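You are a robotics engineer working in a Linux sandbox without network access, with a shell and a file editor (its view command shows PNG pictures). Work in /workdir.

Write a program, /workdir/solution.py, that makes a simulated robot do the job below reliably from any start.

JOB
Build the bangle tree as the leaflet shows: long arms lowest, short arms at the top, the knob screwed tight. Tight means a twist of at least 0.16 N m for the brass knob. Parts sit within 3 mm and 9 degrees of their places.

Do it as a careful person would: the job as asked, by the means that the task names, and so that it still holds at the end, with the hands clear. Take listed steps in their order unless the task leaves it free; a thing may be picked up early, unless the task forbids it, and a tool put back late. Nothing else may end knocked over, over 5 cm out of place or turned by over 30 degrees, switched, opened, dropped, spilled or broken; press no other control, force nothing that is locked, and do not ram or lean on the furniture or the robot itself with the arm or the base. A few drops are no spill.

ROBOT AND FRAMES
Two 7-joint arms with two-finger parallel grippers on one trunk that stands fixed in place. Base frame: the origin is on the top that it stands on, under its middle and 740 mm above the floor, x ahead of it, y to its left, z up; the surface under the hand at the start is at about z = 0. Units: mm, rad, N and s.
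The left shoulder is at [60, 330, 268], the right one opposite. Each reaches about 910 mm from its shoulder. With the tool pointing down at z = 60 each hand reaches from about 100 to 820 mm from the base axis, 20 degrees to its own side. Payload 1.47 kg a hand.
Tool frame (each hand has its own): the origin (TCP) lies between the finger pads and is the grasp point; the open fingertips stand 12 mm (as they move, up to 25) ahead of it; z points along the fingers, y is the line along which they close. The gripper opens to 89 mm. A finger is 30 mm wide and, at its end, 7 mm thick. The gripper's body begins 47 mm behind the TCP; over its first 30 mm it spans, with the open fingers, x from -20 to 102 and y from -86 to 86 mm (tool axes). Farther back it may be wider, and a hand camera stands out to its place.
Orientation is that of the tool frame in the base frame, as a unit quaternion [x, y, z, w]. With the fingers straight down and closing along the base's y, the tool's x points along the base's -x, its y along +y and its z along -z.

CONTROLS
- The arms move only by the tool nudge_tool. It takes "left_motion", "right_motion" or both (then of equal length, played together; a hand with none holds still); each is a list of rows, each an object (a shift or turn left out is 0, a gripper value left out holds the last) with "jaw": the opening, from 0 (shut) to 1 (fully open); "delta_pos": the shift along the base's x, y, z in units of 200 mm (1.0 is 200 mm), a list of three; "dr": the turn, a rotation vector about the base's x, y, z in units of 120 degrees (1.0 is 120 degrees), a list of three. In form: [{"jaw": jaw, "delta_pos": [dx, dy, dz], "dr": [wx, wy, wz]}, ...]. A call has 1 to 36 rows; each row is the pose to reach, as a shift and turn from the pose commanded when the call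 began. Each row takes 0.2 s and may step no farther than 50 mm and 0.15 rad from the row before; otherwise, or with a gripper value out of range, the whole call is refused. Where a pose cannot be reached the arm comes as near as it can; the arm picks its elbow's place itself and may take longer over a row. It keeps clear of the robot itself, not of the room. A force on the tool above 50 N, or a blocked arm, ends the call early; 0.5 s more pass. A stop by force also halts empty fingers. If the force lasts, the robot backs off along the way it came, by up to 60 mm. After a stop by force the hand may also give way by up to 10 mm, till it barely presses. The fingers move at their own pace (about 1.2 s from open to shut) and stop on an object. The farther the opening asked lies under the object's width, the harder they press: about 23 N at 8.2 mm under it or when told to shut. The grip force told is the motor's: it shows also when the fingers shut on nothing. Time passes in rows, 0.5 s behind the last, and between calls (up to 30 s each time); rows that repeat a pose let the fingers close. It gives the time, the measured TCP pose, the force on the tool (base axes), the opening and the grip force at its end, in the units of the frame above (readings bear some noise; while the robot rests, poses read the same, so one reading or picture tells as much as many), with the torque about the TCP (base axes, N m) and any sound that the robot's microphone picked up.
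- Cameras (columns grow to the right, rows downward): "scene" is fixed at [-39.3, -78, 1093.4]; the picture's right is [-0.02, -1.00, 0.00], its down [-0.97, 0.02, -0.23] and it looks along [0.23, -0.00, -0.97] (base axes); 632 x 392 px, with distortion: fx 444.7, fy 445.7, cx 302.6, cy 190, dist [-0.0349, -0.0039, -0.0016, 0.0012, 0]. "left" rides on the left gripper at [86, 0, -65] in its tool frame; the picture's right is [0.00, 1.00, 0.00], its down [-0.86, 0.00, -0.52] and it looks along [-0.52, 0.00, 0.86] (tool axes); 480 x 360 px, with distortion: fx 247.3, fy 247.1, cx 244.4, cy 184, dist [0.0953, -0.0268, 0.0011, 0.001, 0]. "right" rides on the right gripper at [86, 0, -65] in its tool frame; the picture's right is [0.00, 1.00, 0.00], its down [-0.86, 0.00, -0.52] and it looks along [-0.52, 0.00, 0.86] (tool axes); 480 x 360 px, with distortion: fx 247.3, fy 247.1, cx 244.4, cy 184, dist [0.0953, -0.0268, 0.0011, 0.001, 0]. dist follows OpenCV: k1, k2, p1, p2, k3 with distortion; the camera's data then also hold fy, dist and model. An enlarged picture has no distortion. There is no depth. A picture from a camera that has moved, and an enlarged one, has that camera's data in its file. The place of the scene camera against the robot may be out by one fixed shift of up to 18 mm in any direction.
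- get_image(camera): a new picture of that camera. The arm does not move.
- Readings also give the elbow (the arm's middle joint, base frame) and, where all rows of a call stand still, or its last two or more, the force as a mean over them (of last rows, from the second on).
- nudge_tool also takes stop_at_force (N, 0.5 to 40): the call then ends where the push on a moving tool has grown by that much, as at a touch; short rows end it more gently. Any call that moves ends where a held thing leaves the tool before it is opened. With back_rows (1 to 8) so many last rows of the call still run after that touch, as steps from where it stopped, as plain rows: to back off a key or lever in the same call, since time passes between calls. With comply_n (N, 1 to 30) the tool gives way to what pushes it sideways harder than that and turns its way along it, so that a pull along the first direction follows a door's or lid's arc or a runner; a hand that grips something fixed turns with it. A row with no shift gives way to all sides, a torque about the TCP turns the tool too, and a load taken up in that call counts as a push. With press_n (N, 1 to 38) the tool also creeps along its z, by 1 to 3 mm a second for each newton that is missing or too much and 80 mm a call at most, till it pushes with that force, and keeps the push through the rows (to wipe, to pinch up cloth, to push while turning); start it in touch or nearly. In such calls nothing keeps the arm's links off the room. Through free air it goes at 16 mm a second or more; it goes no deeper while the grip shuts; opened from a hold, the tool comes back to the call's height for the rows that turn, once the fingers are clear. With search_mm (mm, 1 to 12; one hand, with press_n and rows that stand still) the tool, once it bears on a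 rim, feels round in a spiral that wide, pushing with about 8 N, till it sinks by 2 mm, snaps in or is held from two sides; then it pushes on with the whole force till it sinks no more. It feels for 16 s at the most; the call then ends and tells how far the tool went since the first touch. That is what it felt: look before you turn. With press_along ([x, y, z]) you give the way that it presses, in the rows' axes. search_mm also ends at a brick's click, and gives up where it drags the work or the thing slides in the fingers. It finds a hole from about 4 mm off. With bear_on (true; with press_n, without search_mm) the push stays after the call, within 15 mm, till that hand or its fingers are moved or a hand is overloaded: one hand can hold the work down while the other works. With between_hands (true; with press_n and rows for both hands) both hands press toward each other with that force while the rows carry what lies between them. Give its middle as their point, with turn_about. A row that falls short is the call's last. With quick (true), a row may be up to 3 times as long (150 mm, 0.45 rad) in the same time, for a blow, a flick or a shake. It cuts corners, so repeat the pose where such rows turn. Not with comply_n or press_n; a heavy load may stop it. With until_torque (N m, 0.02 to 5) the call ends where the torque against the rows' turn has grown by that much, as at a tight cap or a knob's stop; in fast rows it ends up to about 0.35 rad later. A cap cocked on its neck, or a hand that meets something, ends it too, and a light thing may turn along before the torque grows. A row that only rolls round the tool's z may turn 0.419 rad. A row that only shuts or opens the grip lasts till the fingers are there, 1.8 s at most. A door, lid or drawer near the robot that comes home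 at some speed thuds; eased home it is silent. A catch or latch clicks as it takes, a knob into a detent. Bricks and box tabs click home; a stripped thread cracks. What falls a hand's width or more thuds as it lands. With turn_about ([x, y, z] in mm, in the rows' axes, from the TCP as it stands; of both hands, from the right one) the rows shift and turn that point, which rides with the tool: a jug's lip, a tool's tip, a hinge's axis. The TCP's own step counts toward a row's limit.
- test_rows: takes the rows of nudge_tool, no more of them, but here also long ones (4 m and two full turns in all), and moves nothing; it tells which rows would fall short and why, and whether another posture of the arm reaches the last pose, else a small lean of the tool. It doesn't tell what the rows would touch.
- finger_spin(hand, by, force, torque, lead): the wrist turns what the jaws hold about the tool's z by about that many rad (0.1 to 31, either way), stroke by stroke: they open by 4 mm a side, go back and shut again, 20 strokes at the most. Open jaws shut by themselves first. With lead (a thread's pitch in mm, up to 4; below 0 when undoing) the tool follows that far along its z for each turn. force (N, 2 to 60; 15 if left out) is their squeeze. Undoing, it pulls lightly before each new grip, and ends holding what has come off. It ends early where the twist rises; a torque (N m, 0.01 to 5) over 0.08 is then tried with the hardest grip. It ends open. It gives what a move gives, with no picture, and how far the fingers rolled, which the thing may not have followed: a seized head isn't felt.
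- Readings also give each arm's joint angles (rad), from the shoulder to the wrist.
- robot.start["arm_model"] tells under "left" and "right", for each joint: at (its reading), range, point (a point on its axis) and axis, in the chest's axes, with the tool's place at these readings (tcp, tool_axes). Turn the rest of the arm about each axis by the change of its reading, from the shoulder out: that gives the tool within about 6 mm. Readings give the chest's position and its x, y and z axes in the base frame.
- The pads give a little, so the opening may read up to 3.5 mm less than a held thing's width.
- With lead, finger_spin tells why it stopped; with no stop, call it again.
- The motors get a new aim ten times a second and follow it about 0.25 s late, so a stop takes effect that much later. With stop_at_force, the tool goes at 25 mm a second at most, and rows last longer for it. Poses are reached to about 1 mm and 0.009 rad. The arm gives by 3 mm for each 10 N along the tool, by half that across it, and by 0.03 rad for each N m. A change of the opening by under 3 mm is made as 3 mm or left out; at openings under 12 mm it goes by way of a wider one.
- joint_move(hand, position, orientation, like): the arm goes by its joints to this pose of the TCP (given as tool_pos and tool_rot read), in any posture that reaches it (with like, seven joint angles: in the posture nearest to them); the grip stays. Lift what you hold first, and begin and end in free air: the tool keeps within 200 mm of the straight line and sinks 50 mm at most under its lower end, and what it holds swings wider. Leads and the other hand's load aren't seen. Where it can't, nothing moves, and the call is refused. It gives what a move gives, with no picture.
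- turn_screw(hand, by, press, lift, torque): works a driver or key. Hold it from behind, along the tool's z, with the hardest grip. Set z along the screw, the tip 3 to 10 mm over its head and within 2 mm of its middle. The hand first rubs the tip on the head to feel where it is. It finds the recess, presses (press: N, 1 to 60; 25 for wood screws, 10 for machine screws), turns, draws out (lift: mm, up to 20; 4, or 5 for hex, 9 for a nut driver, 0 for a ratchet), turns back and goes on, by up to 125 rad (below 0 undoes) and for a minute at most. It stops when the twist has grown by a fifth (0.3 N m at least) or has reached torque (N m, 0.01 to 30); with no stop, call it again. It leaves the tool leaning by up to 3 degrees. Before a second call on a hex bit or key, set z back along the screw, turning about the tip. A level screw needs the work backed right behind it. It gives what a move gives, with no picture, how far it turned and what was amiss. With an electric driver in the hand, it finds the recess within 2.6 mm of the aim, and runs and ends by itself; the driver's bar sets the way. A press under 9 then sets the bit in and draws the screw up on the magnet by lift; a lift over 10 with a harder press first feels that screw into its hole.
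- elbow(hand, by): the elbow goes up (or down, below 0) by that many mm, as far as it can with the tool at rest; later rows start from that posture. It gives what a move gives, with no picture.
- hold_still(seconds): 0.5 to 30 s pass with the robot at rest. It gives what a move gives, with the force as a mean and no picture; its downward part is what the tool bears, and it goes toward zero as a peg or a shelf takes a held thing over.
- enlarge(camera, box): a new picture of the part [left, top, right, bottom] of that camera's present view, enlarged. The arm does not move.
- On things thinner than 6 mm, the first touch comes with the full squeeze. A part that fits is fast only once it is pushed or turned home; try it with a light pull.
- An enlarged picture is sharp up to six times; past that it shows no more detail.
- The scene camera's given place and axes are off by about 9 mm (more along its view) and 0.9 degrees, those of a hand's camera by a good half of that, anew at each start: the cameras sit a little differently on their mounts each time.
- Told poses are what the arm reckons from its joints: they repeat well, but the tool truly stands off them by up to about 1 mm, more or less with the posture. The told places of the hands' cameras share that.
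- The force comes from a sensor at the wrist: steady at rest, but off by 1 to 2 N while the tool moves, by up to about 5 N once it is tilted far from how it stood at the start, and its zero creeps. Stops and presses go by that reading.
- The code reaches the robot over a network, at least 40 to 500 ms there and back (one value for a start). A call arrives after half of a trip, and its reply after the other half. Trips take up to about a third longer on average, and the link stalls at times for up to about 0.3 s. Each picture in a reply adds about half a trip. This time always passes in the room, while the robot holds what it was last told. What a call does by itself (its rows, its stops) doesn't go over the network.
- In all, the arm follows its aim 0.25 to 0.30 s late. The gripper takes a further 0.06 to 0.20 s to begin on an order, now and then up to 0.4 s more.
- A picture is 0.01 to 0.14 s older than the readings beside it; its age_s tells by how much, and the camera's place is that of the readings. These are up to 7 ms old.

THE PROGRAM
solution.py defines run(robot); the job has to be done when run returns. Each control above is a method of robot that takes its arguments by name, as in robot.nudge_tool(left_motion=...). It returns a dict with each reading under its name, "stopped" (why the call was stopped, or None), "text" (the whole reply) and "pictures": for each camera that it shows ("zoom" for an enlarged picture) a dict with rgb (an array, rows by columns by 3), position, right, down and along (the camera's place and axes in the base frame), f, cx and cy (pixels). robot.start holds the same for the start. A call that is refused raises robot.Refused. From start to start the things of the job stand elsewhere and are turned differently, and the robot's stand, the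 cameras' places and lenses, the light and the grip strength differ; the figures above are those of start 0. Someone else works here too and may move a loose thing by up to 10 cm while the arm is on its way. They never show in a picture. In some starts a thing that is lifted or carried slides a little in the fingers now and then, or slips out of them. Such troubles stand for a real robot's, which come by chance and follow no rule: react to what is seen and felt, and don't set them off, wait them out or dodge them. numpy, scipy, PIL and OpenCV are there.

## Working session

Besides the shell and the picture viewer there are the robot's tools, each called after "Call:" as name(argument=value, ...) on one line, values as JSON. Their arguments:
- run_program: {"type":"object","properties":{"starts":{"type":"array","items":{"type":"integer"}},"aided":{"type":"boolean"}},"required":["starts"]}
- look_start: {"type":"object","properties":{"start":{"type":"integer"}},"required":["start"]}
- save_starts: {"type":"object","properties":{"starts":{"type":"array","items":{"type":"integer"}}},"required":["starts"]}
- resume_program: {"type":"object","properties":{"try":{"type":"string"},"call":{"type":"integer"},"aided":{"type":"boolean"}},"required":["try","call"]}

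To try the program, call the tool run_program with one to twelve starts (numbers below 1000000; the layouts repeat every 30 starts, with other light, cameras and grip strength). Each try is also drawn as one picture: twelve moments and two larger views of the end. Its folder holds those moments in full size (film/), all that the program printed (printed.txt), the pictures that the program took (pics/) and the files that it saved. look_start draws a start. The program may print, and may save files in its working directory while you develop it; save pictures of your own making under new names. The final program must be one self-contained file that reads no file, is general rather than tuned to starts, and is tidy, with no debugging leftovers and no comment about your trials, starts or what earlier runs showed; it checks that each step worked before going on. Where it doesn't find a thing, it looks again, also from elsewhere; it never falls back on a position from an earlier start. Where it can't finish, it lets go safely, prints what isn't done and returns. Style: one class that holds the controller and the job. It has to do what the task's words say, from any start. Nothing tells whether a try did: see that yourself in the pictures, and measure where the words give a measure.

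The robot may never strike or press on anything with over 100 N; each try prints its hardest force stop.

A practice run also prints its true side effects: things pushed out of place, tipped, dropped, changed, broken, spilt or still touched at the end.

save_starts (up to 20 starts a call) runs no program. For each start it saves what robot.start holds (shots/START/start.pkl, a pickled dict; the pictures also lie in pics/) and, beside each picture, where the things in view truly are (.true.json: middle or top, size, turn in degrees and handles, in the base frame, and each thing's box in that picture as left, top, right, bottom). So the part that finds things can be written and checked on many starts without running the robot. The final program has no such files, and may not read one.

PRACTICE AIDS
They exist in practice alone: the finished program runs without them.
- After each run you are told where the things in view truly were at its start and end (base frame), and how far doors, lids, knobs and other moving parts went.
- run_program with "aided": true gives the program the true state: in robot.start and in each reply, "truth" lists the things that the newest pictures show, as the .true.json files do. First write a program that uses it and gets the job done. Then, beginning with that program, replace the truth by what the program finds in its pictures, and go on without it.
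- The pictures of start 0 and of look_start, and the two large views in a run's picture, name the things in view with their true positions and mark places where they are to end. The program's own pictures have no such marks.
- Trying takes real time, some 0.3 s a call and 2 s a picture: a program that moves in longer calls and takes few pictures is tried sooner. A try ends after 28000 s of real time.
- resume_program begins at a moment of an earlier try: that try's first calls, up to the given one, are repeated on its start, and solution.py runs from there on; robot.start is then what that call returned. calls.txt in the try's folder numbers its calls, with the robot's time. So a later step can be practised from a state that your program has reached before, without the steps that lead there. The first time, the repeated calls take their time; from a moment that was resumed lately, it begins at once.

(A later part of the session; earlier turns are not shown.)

```bash
cd /workdir && cat dev/sim.py dev/wrap.py dev/mk.sh dev/lib.py dev/l.sh dev/v.py
```

```text
# offline dry run of the planning on surveyed layouts
exec(open('/workdir/dev/lib.py').read())
def br(T):
    e=Rotation.from_matrix(T[:3,:3]).as_euler('ZYX',degrees=True); return "[%.0f %.0f %.0f|%.0f %.0f]"%(*T[:3,3],*e[:2])
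class Dry(TreeBuilder):
    def use(self,h): self.hand=h
    def in_reach(self,s): return True
    def take(self,plan):
        self.out.append('%s%s%s:%.1f'%(plan.hand[0],'' if plan.for_tree else '>',''.join(w[0] for w in plan.part.kind.split()) if ' ' in plan.part.kind else plan.part.kind[:2],plan.cost))
        if VERB: print('  ',self.out[-1],br(plan.part.frame@plan.grasp),br(plan.goal@plan.grasp))
        plan.part.grip=inv(plan.grasp); self.forget(plan.part); self.load=plan.part; self.plan=plan; return True
    def set_down(self,place): self.load.frame=place; self.loose.append(self.load); self.load=None
    def insert(self): pass
    def holding(self): return True
    def screw_down(self): return True
    def release(self): self.load=None
    def inspect_tree(self,s): return True
    def follow(self,*a): pass
    def lower(self,*a): pass
    def aim(self): return np.eye(4)
    def tool(self): return self.plan.goal@self.plan.grasp
    def measure_foot(self): self.out.append('FOOT'+br(self.foot.frame))
    def recover(self): raise SystemError
    def finish(self): pass
VERB='-v' in sys.argv
ims=[]
for a in sys.argv[1:]:
    if a=='-v': continue
    n,s=map(int,a.split(':')); o=offline(n,s); b=Dry.__new__(Dry); vars(b).update(vars(o)); b.out=[]; t=time.process_time()
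    m0=showmap(b.room,b.table,[b.foot,*b.loose])
    try:
        b.prepare_site(); m1=showmap(b.room,b.table,[b.foot,*b.loose]); ims+=[m0,m1]; b.build()
    except (SystemError,RuntimeError) as e: print('FAIL',e)
    print(s,len(b.built),'cpu %.0f'%(time.process_time()-t),' '.join(b.out))
if ims: tile([cv2.resize(i,None,fx=.6,fy=.6,interpolation=cv2.INTER_AREA) for i in ims],4 if len(ims)>2 else 2,'/workdir/pics/a.png')


# ======== practice wrapper
import gzip, pickle, time, traceback, os
np.set_printoptions(precision=2, suppress=True, linewidth=200)
LOG = open("log.txt", "w")
def log(*a):
    print(*a, file=LOG, flush=True)
_print = print
def print(*a, **k):
    if "file" not in k: log("PRINT", *a)
    _print(*a, **k)
def brief(T):
    e = Rotation.from_matrix(T[:3, :3]).as_euler("ZYX", degrees=True)
    return "[%.1f %.1f %.1f|%.1f %.1f %.1f]" % (*T[:3, 3], *e)
def delta(a, b):
    v = to_vector(inv(a) @ b); return "(%.2f %.2f %.2f|%.2f %.2f %.2f)" % (*v[:3], *np.degrees(v[3:]))
def overlay(view, model, T, blockers):
    if not hasattr(view, "im"): view.im = np.ascontiguousarray(view.rgb[:, :, ::-1]).copy()
    P, N = visible_edges(view, model, T, blockers)
    if len(P) < 2: return
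    uv, z = project(view, P); o, w = edge_offsets(view, P, N, 1.0)
    for u, oo, ww in zip(uv, o, w):
        c = (0, 255, 0) if ww > 0.2 and abs(oo) < max(1, 0.2 * view.f / z.mean()) else (0, 0, 255)
        cv2.circle(view.im, tuple(int(round(x * 16)) for x in u), 12, c, -1, cv2.LINE_AA, 4)
    cv2.imwrite("v%03d.jpg" % view.number, view.im)
_fit = fit
QUIET = [0]
def fit(views, model, frame, spread, blockers=(), width=1.5):
    r = _fit(views, model, frame, spread, blockers, width)
    if not QUIET[0]:
        name = [k for k in KINDS if KINDS[k].shape.points is model.points]
        log("      fit", [getattr(v, "number", -1) for v in views], name[:1], "share %.2f n %d" % (r.share, r.count), delta(frame, r.frame), brief(r.frame))
        for v in views:
            if hasattr(v, "number"): overlay(v, model, r.frame, blockers)
    return r
def _quiet(f):
    def g(*a, **k):
        QUIET[0] += 1
        try: return f(*a, **k)
        finally: QUIET[0] -= 1
    return g
spot, calibrate, recognise = _quiet(spot), _quiet(calibrate), _quiet(recognise)
class Dev(TreeBuilder):
    shots = 0; calls = 0
    def call(self, control, **a):
        super().call(control, **a); r = self.reply; h = self.hand
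        if control == "hold_still": return
        n = len(a.get(h + "_motion", []))
        extra = "|".join(l for l in r["text"].split("\n") if l and not l.startswith(("left_", "right_", "chest", "time_s", "left joints", "right joints"))).split("; the commanded pose")[0]
        log("    t%.1f" % r["time_s"], h[0], control[:5], n, brief(self.tool()), "F", np.round(r[h + "_contact_force"], 1), "o", r[h + "_opening"], "j3 %.1f j7 %.1f e %.0f" % (r[h + "_joint angles"][2], r[h + "_joint angles"][6], r[h + "_elbow"][2]), extra[:300])
    def play(self, poses, **o):
        ok = super().play(poses, **o)
        g = self.tool()[:3, 3] - poses[-1][:3, 3]
        if 0: log("        off", g, "%.2f deg" % np.degrees(gap(self.tool(), poses[-1])[1]))
        return ok
    def look(self, corners=None):
        v = super().look(corners); self.shots += 1; v.number = self.shots
        self.kept.append({k: getattr(v, k) for k in ("rgb", "f", "centre", "frame", "hand", "blockers", "number")})
        return v
    kept = []
    def in_reach(self, stops):
        ok = super().in_reach(stops)
        if not ok: log("    not in reach", self.hand[0], len(stops), brief(stops[-1]), " ".join(self.robot.last["text"].split())[:330])
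        return ok
    def choose(self, plans, *a):
        p = super().choose(plans, *a)
        if p: log("  plan", p.part.kind, p.hand, "tree" if p.for_tree else "DETOUR", "cost %.1f" % p.cost, "take", brief(p.part.frame @ p.grasp), "give", brief(p.goal @ p.grasp))
        return p
    def choose_site(self):
        s = super().choose_site(); log("  site", brief(s), "from", brief(self.foot.frame)); return s
    def advance(self):
        save_state(self); log("STEP", len(self.built), TREE[len(self.built)][0] if self.site_ready else "-", "t", self.reply["time_s"], "call", self.robot.n); return super().advance()
    def survey(self):
        t = time.process_time(); super().survey()
        log("survey cpu %.0f" % (time.process_time() - t), {h: to_vector(m) * [1, 1, 1, 57.3, 57.3, 57.3] for h, m in self.mounts.items()})
        for p in (self.foot, *self.loose): log("  ", p.kind, brief(p.frame), "%.2f" % p.merit)
        if self.missing(): print("missing", self.missing())
        pickle.dump(dict(room=self.room.astype(np.float16), table=self.table, parts=[(p.kind, p.frame) for p in (self.foot, *self.loose)], mounts=self.mounts, n=self.shots - 2), open("survey.pkl", "wb"))
class Proxy:
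    def __init__(self, robot): self.r = robot; self.n = 0; self.wall = {}; self.start = robot.start; self.Refused = robot.Refused
    def __getattr__(self, name):
        def f(**k):
            t = time.time(); self.n += 1
            try:
                self.last = getattr(self.r, name)(**k); return self.last
            finally:
                w = self.wall.setdefault(name, [0, 0.0]); w[0] += 1; w[1] = round(w[1] + time.time() - t, 1)
        return f
def save_state(d):
    os.makedirs("states", exist_ok=True)
    S = {k: v for k, v in vars(d).items() if k not in ("robot", "kept", "insist")}
    S["room"] = d.room.astype(np.float16); S["reserved"] = d.reserved.astype(np.float16); S["lenses"] = {h: {**l, "rgb": np.zeros(l["rgb"].shape[:2] + (0,))} for h, l in d.lenses.items()}; S["reply"] = {k: v for k, v in d.reply.items() if k != "pictures"}
    pickle.dump(S, gzip.open("states/%d.pkl" % d.robot.n, "wb", 1))
RESUME = None
def run(robot):
    robot = Proxy(robot)
    if RESUME:
        d = Dev.__new__(Dev); vars(d).update(pickle.load(gzip.open("/workdir/runs/%s/states/%d.pkl" % RESUME, "rb")))
        d.robot = robot; d.room = d.room.astype(np.float32); d.reserved = d.reserved.astype(np.float32); robot.n = RESUME[1]
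    else:
        d = Dev(robot)
    t = time.time()
    try:
        JOB(d)
    except Exception:
        log(traceback.format_exc()[-700:]); print(traceback.format_exc().strip().split("\n")[-1][:200])
    pickle.dump(d.kept, open("views.pkl", "wb"))
    log("wall", round(time.time() - t), "cpu", round(time.process_time()), robot.wall)
def JOB(d):
    d.build()
#!/bin/bash
cd /workdir; cat dev/src/*.py > solution.py
if [ "$1" != final ]; then cat dev/wrap.py >> solution.py; [ -n "$1" ] && cat "$1" >> solution.py; fi
python3 -c "import ast;ast.parse(open('/workdir/solution.py').read())"
import glob,pickle,json,sys,time
sys.path.insert(0,'/workdir/dev')
for _f in sorted(glob.glob('/workdir/dev/src/*.py')): exec(compile(open(_f).read(),_f,'exec'))
np.set_printoptions(precision=2,suppress=True,linewidth=170)
def camT(p):
    T=np.eye(4); M=np.c_[p['right'],p['down'],p['along']]; u,_,v=np.linalg.svd(M); T[:3,:3]=u@v; T[:3,3]=p['position']; return T
def mkview(p,X=np.eye(4)):
    return Record(rgb=p['rgb'],f=p['f'],centre=np.array([p['cx'],p['cy']]),frame=camT(p)@X,told=camT(p),fields={},blockers=[])
def toolT(p,q):
    T=np.eye(4); T[:3,:3]=Rotation.from_quat(q).as_matrix(); T[:3,3]=p; return T
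def draw(view,items,k=1,txt=None,blockers=()):
    im=cv2.resize(np.ascontiguousarray(view.rgb[:,:,::-1]),None,fx=k,fy=k,interpolation=cv2.INTER_CUBIC)
    for model,T in items:
        P,N=visible_edges(view,model,T,blockers)
        if not len(P): continue
        uv,z=project(view,P); o,w=edge_offsets(view,P,N,1.0)
        for u,oo,ww in zip(uv,o,w):
            c=(0,255,0) if ww>0.2 and abs(oo)<max(1,0.2*view.f/z.mean()) else (0,0,255)
            cv2.circle(im,tuple(int(round(((x+0.5)*k-0.5)*16)) for x in u),16,c,-1,cv2.LINE_AA,4)
    if txt: cv2.putText(im,txt,(4,16),0,0.5,(0,255,255),1,cv2.LINE_AA)
    return im
def tile(ims,cols,out):
    H=max(i.shape[0] for i in ims); W=max(i.shape[1] for i in ims); T=[]
    for i in ims:
        c=np.zeros((H,W,3),np.uint8); c[:i.shape[0],:i.shape[1]]=i; T.append(c)
    while len(T)%cols: T.append(np.zeros_like(T[0]))
    cv2.imwrite(out,np.vstack([np.hstack(T[i:i+cols]) for i in range(0,len(T),cols)]))
def loadviews(n,s,fix=True):
    run=f'/workdir/runs/{n:03d}_start{s}'; V={k['number']:Record(**k,fields={}) for k in pickle.load(open(run+'/views.pkl','rb'))}
    S=pickle.load(open(run+'/survey.pkl','rb'))
    if fix:
        for i,v in V.items():
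            if i<=S.get('n',9): v.frame=v.frame@S['mounts'][v.hand]
    return V,S
def offline(n,s):
    S=pickle.load(open(f'/workdir/runs/{n:03d}_start{s}/survey.pkl','rb'))
    b=TreeBuilder(Record(start={'pictures':{'left':None,'right':None}})); b.hand='right'
    b.room=S['room'].astype(np.float32); b.table=S['table']; P=[Record(kind=k,frame=f) for k,f in S['parts']]; b.foot=P[0]; b.loose=P[1:]
    return b
def showmap(H,table,parts):
    im=cv2.applyColorMap((np.sqrt(H/300).clip(0,1)*255).astype(np.uint8),cv2.COLORMAP_JET); im[H==0]=90; im[(table>0)&(H==0)]=255
    S=stamp([carry(p.frame,c) for p in parts for c in KINDS[p.kind].shape.pieces]); im[S>0]=(0,0,0)
    return np.ascontiguousarray(im[::-1,::-1][60:500,150:950])
#!/bin/bash
# l.sh run start [from-pattern] [lines]
f=$(printf "/workdir/runs/%03d_start%s/log.txt" $1 $2)
grep -v "^        off" $f | sed -n "/${3:-^STEP}/,\$p" | sed 's/ \+/ /g; s/stopped in row/STOP/; s/([a-z]* hand): the force on the tool changed.*//; s/-0\.0\b/0/g; s/\b0\.0\b/0/g; s/0\.00/0/g; s/nudge //' | cut -c1-${W:-175} | head -${4:-100}
import sys,cv2,glob,os,numpy as np
run=glob.glob(f'/workdir/runs/{int(sys.argv[1]):03d}_start'+(sys.argv[2]))[0]
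import pickle
ims=[]; K=None
for a in sys.argv[3:]:
    raw=a.endswith('r'); n=int(a.rstrip('r')); im=None if raw or not os.path.exists(f"{run}/v{n:03d}.jpg") else cv2.imread(f'{run}/v{n:03d}.jpg')
    if im is None:
        K=K or {k['number']:k for k in pickle.load(open(run+'/views.pkl','rb'))}; im=np.ascontiguousarray(K[n]['rgb'][:,:,::-1])
    cv2.putText(im,a,(4,16),0,0.6,(0,255,255),2); ims.append(im)
cols=3 if len(ims)>4 or len(ims)==3 else 2
cols=min(cols,len(ims))
while len(ims)%cols: ims.append(ims[0]*0)
cv2.imwrite('/workdir/pics/a.png',np.vstack([np.hstack(ims[i:i+cols]) for i in range(0,len(ims),cols)]))
```

```bash
cd /workdir && sed -n 245,432p dev/src/g_job.py
```

```text
            options.append((cost + CROWDING[clearance(maps, carry(tool, points))], tool))
        for cost, tool in sorted(options, key=lambda option: option[0])[:8]:
            if cost < 100 and self.in_reach([tool]):
                self.travel(tool)
                return True
        return False

    def station_views(self, more_twist=0):
        for hand in sorted(BASES, key=lambda hand: hand != self.hand):
            self.use(hand)
            self.set_jaws(14)
            for radius, bearing, height, twist, lean in STATIONS[hand]:
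                self.travel(self.station(radius, bearing, height, twist - more_twist * np.sign(twist or 1), lean))
                yield self.look()

    def views_around(self, place):
        """Pictures from ever farther above a place, then, with an empty hand, from all over the table."""
        for distance in (340, 460):
            if self.look_down_on(place * (1, 1, 0), distance):
                view = self.look()
                view.blockers += [(KINDS[self.load.kind].shape.bodies, self.tool() @ self.load.grip)] if self.load else []
                yield view
        if not self.load:
            yield from self.station_views(60)
            yield from self.station_views()

    def survey(self):
        """Finds the parts and the obstacles, and how the cameras sit on the hands."""
        self.use("left")
        views = list(self.station_views())
        parts = merge([seen for view in views for seen in spot(view, KINDS)])
        if not any(part.kind == "foot" for part in parts):
            views += self.station_views(60)
            parts = merge([seen for view in views for seen in spot(view, KINDS)])
        if not any(part.kind == "foot" for part in parts):
            raise RuntimeError("the foot is nowhere to be seen")
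        for _ in range(3):
            for hand, correction in calibrate(views, parts).items():
                self.mounts[hand] = self.mounts[hand] @ correction
                for view in views:
                    view.frame = view.frame @ correction if view.hand == hand else view.frame
        for part in parts:
            sightings = [recognise(view, part.kind, [part.frame], 14) for view in views]
            part.frame = levelled(max(filter(None, sightings), key=lambda seen: seen.merit, default=part).frame)
        self.foot, *self.loose = parts
        for view in views:
            self.take_stock(view, self.missing())
        room, self.table = map_room(views, [self.foot, *self.loose])
        self.room = np.maximum(self.room, room)
        self.measure_foot()

    def take_stock(self, view, kinds):
        """Notes the loose parts of these kinds in a picture; one in a new place replaces a near one that is gone."""
        view.blockers += self.tree_blockers()
        for seen in merge(spot(view, set(kinds) - {"foot"})):
            others = sorted(self.loose, key=lambda part: gap(part.frame, seen.frame)[0])
            alike = [part for part in others if part.kind == seen.kind and gap(part.frame, seen.frame)[0] < 120]
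            if others and gap(others[0].frame, seen.frame)[0] < 16:
                others[0].frame = seen.frame if others[0].kind == seen.kind else others[0].frame
            elif seen.kind in self.missing():
                self.loose.append(seen)
            elif gone := [part for part in alike if not recognise(view, part.kind, [part.frame], 6)]:
                gone[0].frame = seen.frame

    def find_parts(self, place):
        """Looks at what lies round a place, and farther off while a part is missing."""
        for count, view in enumerate(self.views_around(place)):
            self.take_stock(view, self.missing() if count else KINDS)
            if not self.missing():
                break

    def find_foot(self):
        """Makes sure of where the foot stands, and looks for it if it is gone."""
        foot, model = self.foot, self.foot_model()
        for view in self.views_around(foot.frame[:3, 3]):
            turned = [guess @ pose(yaw=heading(foot.frame[:, 0])) for guess in ring_guesses(view, *KINDS["foot"].rings)]
            for guess in [foot.frame, *turned]:
                frame, score = search(view, model, [guess], 8)
                seen = fit([view], model, frame, ON_TABLE, width=2.5)
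                if score > 0.4 and seen.share > 0.55 and seen.count > 60:
                    moved, foot.frame = gap(foot.frame, seen.frame)[0], levelled(seen.frame)
                    self.site_ready &= moved < 20
                    return self.measure_foot()
        raise RuntimeError("the foot is nowhere to be seen")

    def measure_foot(self):
        """Measures the foot from above, and the turn of its post while that shows."""
        foot, model = self.foot, self.foot_model()
        if not self.load:
            self.use(min(BASES, key=lambda hand: norm(foot.frame[:2, 3] - BASES[hand]) - 150 * (hand == self.hand)))
        if not self.look_down_on(carry(foot.frame, 130 * UP), 230):
            raise RuntimeError("no pose gives a view of the foot")
        held = [(KINDS[self.load.kind].shape.bodies, self.tool() @ self.load.grip)] if self.load else []
        view = self.look(carry(foot.frame, drum(95, 0, 20)))
        frame, _ = search(view, model, [foot.frame], 12, held)
        close = self.look(carry(frame, drum(8, 170, POST_TOP)))
        if all(part.seat[2, 3] < 160 for part in self.built):
            frame, _ = search(close, model, [frame @ pose(yaw=turn) for turn in range(-45, 45, 5)], 2, held)
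        seen = fit([view, close], model, frame, (5, 5, 0.1, 0.001, 0.001, 0.1), held)
        if seen.share < 0.5:
            raise RuntimeError("the foot isn't where it was")
        foot.frame = levelled(seen.frame)

    def measure(self, part):
        """Measures a part on the table from where the hand is. True if it lies about as it was thought to."""
        about = KINDS[part.kind]
        model = self.foot_model() if part is self.foot else about.shape
        view = self.look(carry(part.frame, model.corners * (1.2, 1.2, 1)))
        view.blockers += [] if part is self.foot else self.tree_blockers()
        turns = (0, 180, -4, 176, 4, 184) if about.length else about.turns if "hub" in part.kind else (0,)
        frame, _ = search(view, model, [levelled(part.frame) @ pose(yaw=turn) for turn in turns], 6)
        seen = fit([view], model, frame, (5, 5, 1, 0.001, 0.001, 0.1))
        if seen.share < 0.55:
            self.forget(part)
            raise RuntimeError(f"the {part.kind} isn't where it was")
        turn = heading((inv(part.frame) @ seen.frame)[:, 0])
        turn = turn if about.length else wrap(turn, 90) * ("hub" in part.kind)
        before, part.frame = part.frame, pose(seen.frame[:3, 3], heading(part.frame[:, 0]) + turn)
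        return gap(before, part.frame)[0] < 4 and abs(turn) < 6

    def measure_load(self, *corners):
        """Measures how the held part sits in the fingers, in a picture that also shows these corners."""
        part, about = self.load, KINDS[self.load.kind]
        view = self.look(np.vstack([carry(self.tool() @ part.grip, about.shape.corners), *corners]))
        held = self.tool() @ part.grip
        spread = (0.08, 0.5, 1.5, 0.001, 0.03, 0.001) if about.length else (1, 1, 1, 0.01, 0.01, 0.05)
        spread = (0.3, 0.3, 1, 0.001, 0.001, 0.05) if part.kind == "knob" else spread
        seen = fit([view], about.shape, held, spread, self.tree_blockers(), width=2)
        if seen.share < 0.5:
            raise RuntimeError(f"the {part.kind} has shifted in the fingers")
        if not about.length and "hub" not in part.kind:
            seen.frame = seen.frame @ pose(yaw=-heading((inv(held) @ seen.frame)[:, 0]))
        part.grip = inv(self.tool()) @ seen.frame
        view.blockers.append((about.shape.bodies, seen.frame))
        return view

    def sight(self, height):
        """Looks at the held part and its seat from both sides, at that height. Returns the tool's pose at the seat."""
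        part, maps, views = self.load, self.obstacles(), []
        if KINDS[part.kind].length or part.kind == "knob":
            model, target, blockers = KINDS[self.hub().kind].shape, self.placed(self.hub()), self.tree_blockers(self.hub())
            focus = model.corners
        else:
            model, target, blockers, focus = self.foot_model(), self.foot.frame, [], drum(10, POST_TOP - 70, POST_TOP)
        seat = self.placed(part) @ inv(part.grip)
        for side in (-55, 55):
            stop = shifted(seat, height * UP + seat[:3, 1] * side)
            if clearance(maps, carry(stop, self.moving_points())):
                self.follow([stop])
                views.append(self.measure_load(carry(target, focus)))
        found = fit(views, model, target, (1, 1, 0.5, 0.001, 0.001, 0.01), blockers)
        if found.share < 0.5:
            raise RuntimeError("the tree isn't where it was")
        return found.frame @ inv(target) @ self.placed(part) @ inv(part.grip)

    def check_seat(self, view, part):
        """Whether the picture shows the part in its place on the tree; notes how a hub is turned."""
        about, frame, blockers = KINDS[part.kind], self.placed(part), self.tree_blockers(part)
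        guesses = [frame]
        if about.length:
            rim = pose((29 - SLOT_RADIUS - about.length / 2, 0, 0))
            guesses = [frame @ rim @ pose(pitch=droop) @ inv(rim) for droop in range(8)]
        guess, _ = search(view, about.shape, guesses, 1, blockers)
        seen = fit([view], about.shape, guess, (1, 1, 1, 0.01, 0.02, 0.05), blockers)
        if "hub" in part.kind and seen.share > 0.5:
            part.seat = pose(part.seat[:3, 3], heading((inv(self.foot.frame) @ seen.frame)[:, 0]))
        inner_end = (-about.length / 2, 0, 0)
        return seen.share > 0.5 and norm(carry(frame, inner_end) - carry(seen.frame, inner_end)) < 2.8

    def inspect_tree(self, slant):
        """Looks at the tree from aside, and notes where it stands. True if the newest part is in its place."""
        foot, model, newest = self.foot, self.foot_model(), self.built[-1]
        across = self.placed(newest)[:3, 0] if KINDS[newest.kind].length else None
        self.look_down_on(carry(foot.frame, (60 + newest.seat[2, 3] / 2) * UP), 230, slant, across)
        view = self.look(carry(foot.frame, np.r_[drum(80, 0, 16), drum(115, 60, 90), ring(75, POST_TOP + 17)]))
        frame, _ = search(view, model, [foot.frame], 12)
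        seen = fit([view], model, frame, (3, 3, 0.7, 0.001, 0.001, 0.002))
        if seen.share < 0.5:
            return False
        foot.frame = pose((*seen.frame[:2, 3], 0), heading(foot.frame[:, 0]))
        view.frame = shifted(view.frame, -seen.frame[2, 3] * UP)
        if KINDS[newest.kind].length:
            self.check_seat(view, self.hub())
        return self.check_seat(view, newest)

    # -------------------------------------------------------------- planning

    def is_barred(self, hand, tool):
```

```bash
cd /workdir && cat dev/src/a_geometry.py dev/src/b_shapes.py dev/src/c_fit.py
```

```text
"""Builds the bangle tree: dish, three hubs with four arms each, two spools and the knob.

Poses are 4 x 4 matrices in the base frame (mm). Parts are found by colour, then measured by
laying edge models of them over enlarged pictures from the hand cameras.
"""
from functools import lru_cache
from itertools import product
from types import SimpleNamespace as Record

import cv2
import numpy as np
from numpy.linalg import inv, norm
from scipy.optimize import least_squares
from scipy.spatial import ConvexHull
from scipy.spatial.transform import Rotation

UP = np.array([0.0, 0.0, 1.0])


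# ------------------------------------------------------------------ poses

def pose(place=(0, 0, 0), yaw=0.0, pitch=0.0, roll=0.0):
    """A pose from a place and turns in degrees about z, then the new y, then the new x."""
    result = np.eye(4)
    result[:3, :3] = Rotation.from_euler("ZYX", [yaw, pitch, roll], degrees=True).as_matrix()
    result[:3, 3] = place
    return result


def from_vector(vector):
    """A pose from a shift and a rotation vector."""
    result = np.eye(4)
    result[:3, :3] = cv2.Rodrigues(np.array(vector[3:], float))[0]
    result[:3, 3] = vector[:3]
    return result


def to_vector(frame):
    return np.r_[frame[:3, 3], Rotation.from_matrix(frame[:3, :3]).as_rotvec()]


def carry(frame, points):
    return np.asarray(points, float) @ frame[:3, :3].T + frame[:3, 3]


def shifted(frame, shift):
    result = frame.copy()
    result[:3, 3] += shift
    return result


def heading(vector):
    return np.degrees(np.arctan2(vector[1], vector[0]))


def wrap(angle, period=360.0):
    return (angle + period / 2) % period - period / 2


# ------------------------------------------------------------------ shapes

def box(xs, ys, zs):
    return np.array(list(product(xs, ys, zs)), float)


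def ring(radius, z, count=24, start=0.0, end=360.0):
    angles = np.radians(np.linspace(start, end, count + 1))
    return np.c_[radius * np.cos(angles), radius * np.sin(angles), np.full(count + 1, float(z))]


def drum(radius, low, high):
    return np.r_[ring(radius, low), ring(radius, high)]


def square(half, z):
    return np.array([[half, half, z], [-half, half, z], [-half, -half, z], [half, -half, z], [half, half, z]])


def faces(corners):
    """The planes (outward normal, offset) that bound the convex body with these corners."""
    return np.unique(ConvexHull(corners).equations.round(6), axis=0)


def shape(lines, bodies, tubes=(), spacing=1.25):
    """An edge model: polylines, convex bodies that hide them, and tubes (radius, low, high) for outlines."""
    points, tangents = [], []
    for line in lines:
        line = np.array(line, float)
        for a, b in zip(line[:-1], line[1:]):
            count = max(1, round(norm(b - a) / spacing))
            points += [a + (b - a) * (i + 0.5) / count for i in range(count)]
            tangents += [(b - a) / norm(b - a)] * count
    return Record(points=np.array(points), tangents=np.array(tangents), tubes=tubes, spacing=spacing,
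                  pieces=bodies, bodies=[faces(body) for body in bodies], corners=np.vstack(bodies))


def arm_shape(length, head=7.25, half=8.0, bar=4.0, top=17.9, foot=1.8, knee=15.35, hook_x=8.7, hook_z=27.9,
              tip_x=-0.1, tip_z=26.0, toe_x=2.65, toe_z=4.7):
    """An arm along x with its head at the low end and its hook up."""
    a, b, e = -length / 2, -length / 2 + head, length / 2
    lines = [[(a, -half, top), (a, half, top)], [(a, -half, foot), (a, half, foot)],
             [(e - knee, -bar, top), (e - knee, bar, top)], [(e - toe_x, -bar, toe_z), (e - toe_x, bar, toe_z)]]
    for side in (-1, 1):
        w, n = side * half, side * bar
        lines += [[(a, w, z), (b, w, z), (b, n, z), (e - knee, n, z)] for z in (foot, top)]
        lines += [[(x, w, foot), (x, w, top)] for x in (a, b)]
        lines += [[(e - knee, n, top), (e - hook_x, n, hook_z)], [(e - hook_x + 2, n, 28.5), (e - 2, n, 28.5)],
                  [(e - tip_x, n, tip_z), (e - toe_x, n, toe_z), (e - knee, n, foot)]]
    hook = [(e - x, y, z) for y in (-bar, bar) for x, z in
            ((knee, foot), (knee, top), (hook_x, hook_z), (2, 28.5), (tip_x, tip_z), (toe_x, toe_z))]
    return shape(lines, [box((a, b), (-half, half), (foot, top)), box((a, e - knee), (-bar, bar), (foot, top)),
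                         np.array(hook)])


def hub_shape(hole_turn, rim=29.0, top=22.0, hole=4.8, inner=11.1, outer=18.9, half=8.3, neck=4.3, floor=4.0):
    """A hub with T-slots along x and y and a square hole."""
    lip, gap = np.sqrt(rim ** 2 - neck ** 2), np.degrees(np.arcsin(neck / rim))
    side = [(lip, neck, top), (outer, neck, top), (outer, half, top), (inner, half, top)]
    slot = side + [(x, -y, z) for x, y, z in side[::-1]]
    slot += [(lip, -neck, floor), (lip, neck, floor), (lip, neck, top)]
    lines = [carry(pose(yaw=hole_turn), square(hole, top)), ring(rim, 0, 96)]
    for turn in range(0, 360, 90):
        lines += [carry(pose(yaw=turn), slot), ring(rim, top, 30, turn + gap, turn + 90 - gap)]
    return shape(lines, [drum(rim - 0.35, 0, top)], [(rim, 0, top)])


def spool_shape(rim=24.0, top=32.0, flange=4.5, waist=13.1, hole=7.0):
    lines = [ring(rim, z, 96) for z in (0, flange, top - flange, top)] + [ring(hole, top, 48)]
    tubes = [(rim, 0, flange), (rim, top - flange, top), (waist, flange, top - flange)]
    return shape(lines, [drum(*tube) for tube in tubes], tubes)


def dish_shape(rim=56.0, inside=51.8, edge=13.0, boss=15.8, top=40.0, hole=7.0, low=0.2, brim=39.5):
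    lines = [ring(rim, low, 128), ring(rim, edge, 128), ring(inside, edge, 128), ring(boss, brim, 64), ring(hole, top, 48)]
    tubes = [(rim, low, edge), (boss, edge, brim)]
    return shape(lines, [drum(*tube) for tube in tubes], tubes, spacing=2.0)


def knob_shape(rim=23.0, flange=3.9, body=14.55, shoulder=19.8, crown=11.0, top=27.0):
    lines = [ring(rim, 0, 96), ring(rim, flange, 96), ring(body, flange, 64), ring(body, shoulder, 64)]
    tubes = [(rim, 0, flange), (body, flange, shoulder)]
    return shape(lines, [drum(*tubes[0]), np.r_[drum(*tubes[1]), ring(crown, top)]], tubes)


def post_shape(low=16.0, half=4.45, shoulder=181.9, stud=3.0, stud_low=186.0, stud_high=194.5, tip=2.07, top=196.0):
    """The square post with its threaded stud, from the height `low` up."""
    lines = [[corner, corner + UP * (shoulder - low)] for corner in square(half, low)[:4]]
    lines += [square(half, shoulder), ring(tip, top, 12)]
    bodies = [np.r_[square(half, low), square(half, shoulder), square(stud, stud_low - 1)], drum(stud, shoulder, stud_high)]
    return shape(lines, bodies, [(stud, stud_low, stud_high)])


def foot_shape(rim=74.68, top=15.7, low=3.1, **post):
    post = post_shape(**post)
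    disc = shape([ring(rim, top, 160), ring(rim, low, 160)], [drum(rim, low, top)], spacing=3.0)
    return Record(points=np.r_[disc.points, post.points], tangents=np.r_[disc.tangents, post.tangents],
                  tubes=post.tubes, spacing=post.spacing, bodies=disc.bodies + post.bodies, pieces=disc.pieces + post.pieces,
                  corners=np.r_[disc.corners, post.corners])


# ------------------------------------------------------------------ measuring in pictures

def project(view, points):
    """Pixels of base-frame points, and their distance along the view."""
    local = (points - view.frame[:3, 3]) @ view.frame[:3, :3]
    depth = np.maximum(local[..., 2], 1e-3)
    return local[..., :2] / depth[..., None] * view.f + view.centre, depth


def on_plane(view, pixels, height):
    """Where the rays through these pixels meet the level plane at that height."""
    flat = (np.asarray(pixels, float) - view.centre) / view.f
    rays = np.concatenate([flat, np.ones_like(flat[..., :1])], -1) @ view.frame[:3, :3].T
    eye = view.frame[:3, 3]
    return eye + rays * ((height - eye[2]) / np.minimum(rays[..., 2:], -1e-3))


def lookup(image, pixels):
    pixels = pixels.astype(np.float32)
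    return cv2.remap(image, pixels[..., 0], pixels[..., 1], cv2.INTER_LINEAR, borderMode=cv2.BORDER_CONSTANT)


def edge_field(view, blur):
    """Per pixel the colour gradient in doubled-angle form, and its square; with the level of mere grain."""
    if blur not in view.fields:
        smooth = cv2.GaussianBlur(np.log(view.rgb.astype(np.float32) + 12), (0, 0), blur)
        gx, gy = (cv2.Sobel(smooth, -1, dx, 1 - dx, ksize=1) * blur / 2 for dx in (1, 0))
        xx, yy, xy = (gx * gx).sum(2), (gy * gy).sum(2), (gx * gy).sum(2)
        grain = min(5 * np.percentile(xx + yy, 40), 4e-4) + 4e-5
        view.fields[blur] = np.dstack([xx - yy, 2 * xy, xx + yy]), grain
    return view.fields[blur]


def hidden(points, eye, bodies, margin):
    """Which points have one of the convex bodies, grown by margin, between them and the eye."""
    result = np.zeros(len(points), bool)
    for planes in bodies:
        outside = points @ planes[:, :3].T + planes[:, 3] - margin
        rate = (eye - points) @ planes[:, :3].T
        crossing = -outside / np.where(np.abs(rate) < 1e-9, 1e-9, rate)
        enter = np.where(rate < -1e-9, crossing, 0).max(1)
        leave = np.where(rate >= -1e-9, crossing, 1).min(1)
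        result |= np.maximum(enter, 0) < np.minimum(leave, 1)
    return result


def visible_edges(view, model, frame, blockers=(), whole=False):
    """The model's edge points that the view shows (base frame), and their normals in the picture."""
    eye = carry(inv(frame), view.frame[:3, 3])
    points, tangents = [model.points], [model.tangents]
    for radius, low, high in model.tubes:
        if norm(eye[:2]) > radius + 1:
            heights = np.arange(low + model.spacing / 2, high, model.spacing)
            for side in (-1, 1):
                angle = np.arctan2(eye[1], eye[0]) + side * np.arccos(radius / norm(eye[:2]))
                points.append(radius * np.array([np.cos(angle), np.sin(angle), 0]) + heights[:, None] * UP)
                tangents.append(np.tile(UP, (len(heights), 1)))
    points, tangents = np.vstack(points), np.vstack(tangents)
    grazing = eye - 0.1 * norm(eye) * UP
    keep = ~hidden(points, eye, model.bodies, -0.15) & ~hidden(points, grazing, model.bodies, -0.15)
    points, tangents = carry(frame, points[keep]), tangents[keep] @ frame[:3, :3].T
    pixels, depth = project(view, points)
    along = project(view, points + 0.1 * tangents)[0] - pixels
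    length = norm(along, axis=1)
    keep = (length * depth > 0.035 * view.f) & (depth > 20)
    if not whole:
        keep &= ((pixels > 3) & (pixels < np.array(view.rgb.shape[1::-1]) - 4)).all(1)
        for bodies, place in [*view.blockers, *blockers]:
            back = inv(place)
            keep[keep] = ~hidden(carry(back, points[keep]), carry(back, view.frame[:3, 3]), bodies, 0.6)
    return points[keep], along[keep, ::-1] * (1, -1) / length[keep, None]


def doubled(normals):
    return np.c_[normals[:, 0] ** 2 - normals[:, 1] ** 2, 2 * normals[:, 0] * normals[:, 1]]


def search(view, model, frames, reach, blockers=()):
    """The best of these poses, each also shifted along the table by up to `reach`, and its score."""
    pixel = max(project(view, frames[0][:3, 3])[1], 60) / view.f
    step = max(pixel, reach / 12)
    field, grain = edge_field(view, max(0.8, round(0.7 * step / pixel)))
    field = field[..., :2] / (field[..., 2:] + 2 * grain)
    ticks = np.arange(-int(reach / step), int(reach / step) + 1) * step
    shifts = np.array(list(product(ticks, ticks, [0.0])))
    best = (frames[0], -1.0)
    for frame in frames:
        points, normals = visible_edges(view, model, frame, blockers)
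        if len(points) > 10:
            every = len(points) // 150 + 1
            seen = lookup(field, project(view, points[::every] + shifts[:, None])[0])
            scores = np.einsum("spc,pc->s", seen, doubled(normals[::every])) / (seen.shape[1] + 5)
            if scores.max() > best[1]:
                best = (shifted(frame, shifts[scores.argmax()]), scores.max())
    return best


def edge_offsets(view, points, normals, width):
    """For each point the offset in pixels to the likeliest edge along its normal, and a weight for it."""
    field, grain = edge_field(view, 0.8)
    ticks = np.arange(-np.ceil(2.5 * width) - 1, np.ceil(2.5 * width) + 1.5, 0.5)
    seen = lookup(field, project(view, points)[0][:, None] + ticks[:, None] * normals[:, None])
    across = np.einsum("psc,pc->ps", seen[..., :2], doubled(normals))
    across = cv2.GaussianBlur(np.sqrt(np.maximum(across, 0)), (5, 1), 1.0)
    before, here, after = across[:, :-2], across[:, 1:-1], across[:, 2:]
    is_edge = (here > before) & (here >= after) & (here ** 2 > 0.5 * seen[:, 1:-1, 2])
    offsets = ticks[1:-1] + 0.25 * (after - before) / np.maximum(2 * here - before - after, 1e-9)
    weights = np.where(is_edge, here ** 2 / (here ** 2 + grain) * np.exp(-0.5 * (offsets / width) ** 2), 0)
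    pick = np.arange(len(points)), (weights * here ** 0.3).argmax(1)
    return np.where(weights[pick] > 0, offsets[pick], 0), weights[pick]


def fit(views, model, frame, spread, blockers=(), width=1.5):
    """Lays the model's edges on those of the pictures, from up to about `width` mm off.

    `spread` gives the standard deviations (mm, rad; the model's axes) about the given pose. The result
    holds the pose, the share of the edges that was found, their number and the pose's information matrix.
    """
    prior = frame
    stiffness = np.diag(1 / np.array(spread, float) ** 2)
    for width in np.geomspace(width, 0.1, 9):
        information, pull, found = np.zeros((6, 6)), np.zeros(6), []
        for view in views:
            points, normals = visible_edges(view, model, frame, blockers)
            if len(points) < 6:
                continue
            pixels, depth = project(view, points)
            pixel = depth.mean() / view.f
            offsets, weights = edge_offsets(view, points, normals, max(width / pixel, 0.9))
            sight = np.c_[normals, -((pixels - view.centre) * normals).sum(1) / view.f] * (view.f / depth[:, None])
            sight = sight @ view.frame[:3, :3].T @ frame[:3, :3]
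            slopes = np.c_[sight, np.cross(carry(inv(frame), points), sight)]
            scale = 0.15 / max(0.3, 0.07 / pixel, 0.3 * width / pixel) ** 2
            information += scale * (slopes.T * weights) @ slopes
            pull += scale * slopes.T @ (weights * offsets)
            found += list((weights > 0.2) & (np.abs(offsets) < max(1.0, 0.2 / pixel)))
        error = to_vector(inv(prior) @ frame)
        frame = frame @ from_vector(np.linalg.solve(information + stiffness, pull - stiffness @ error))
    return Record(frame=frame, share=np.mean(found) if found else 0.0, count=int(np.sum(found)), information=information)
```

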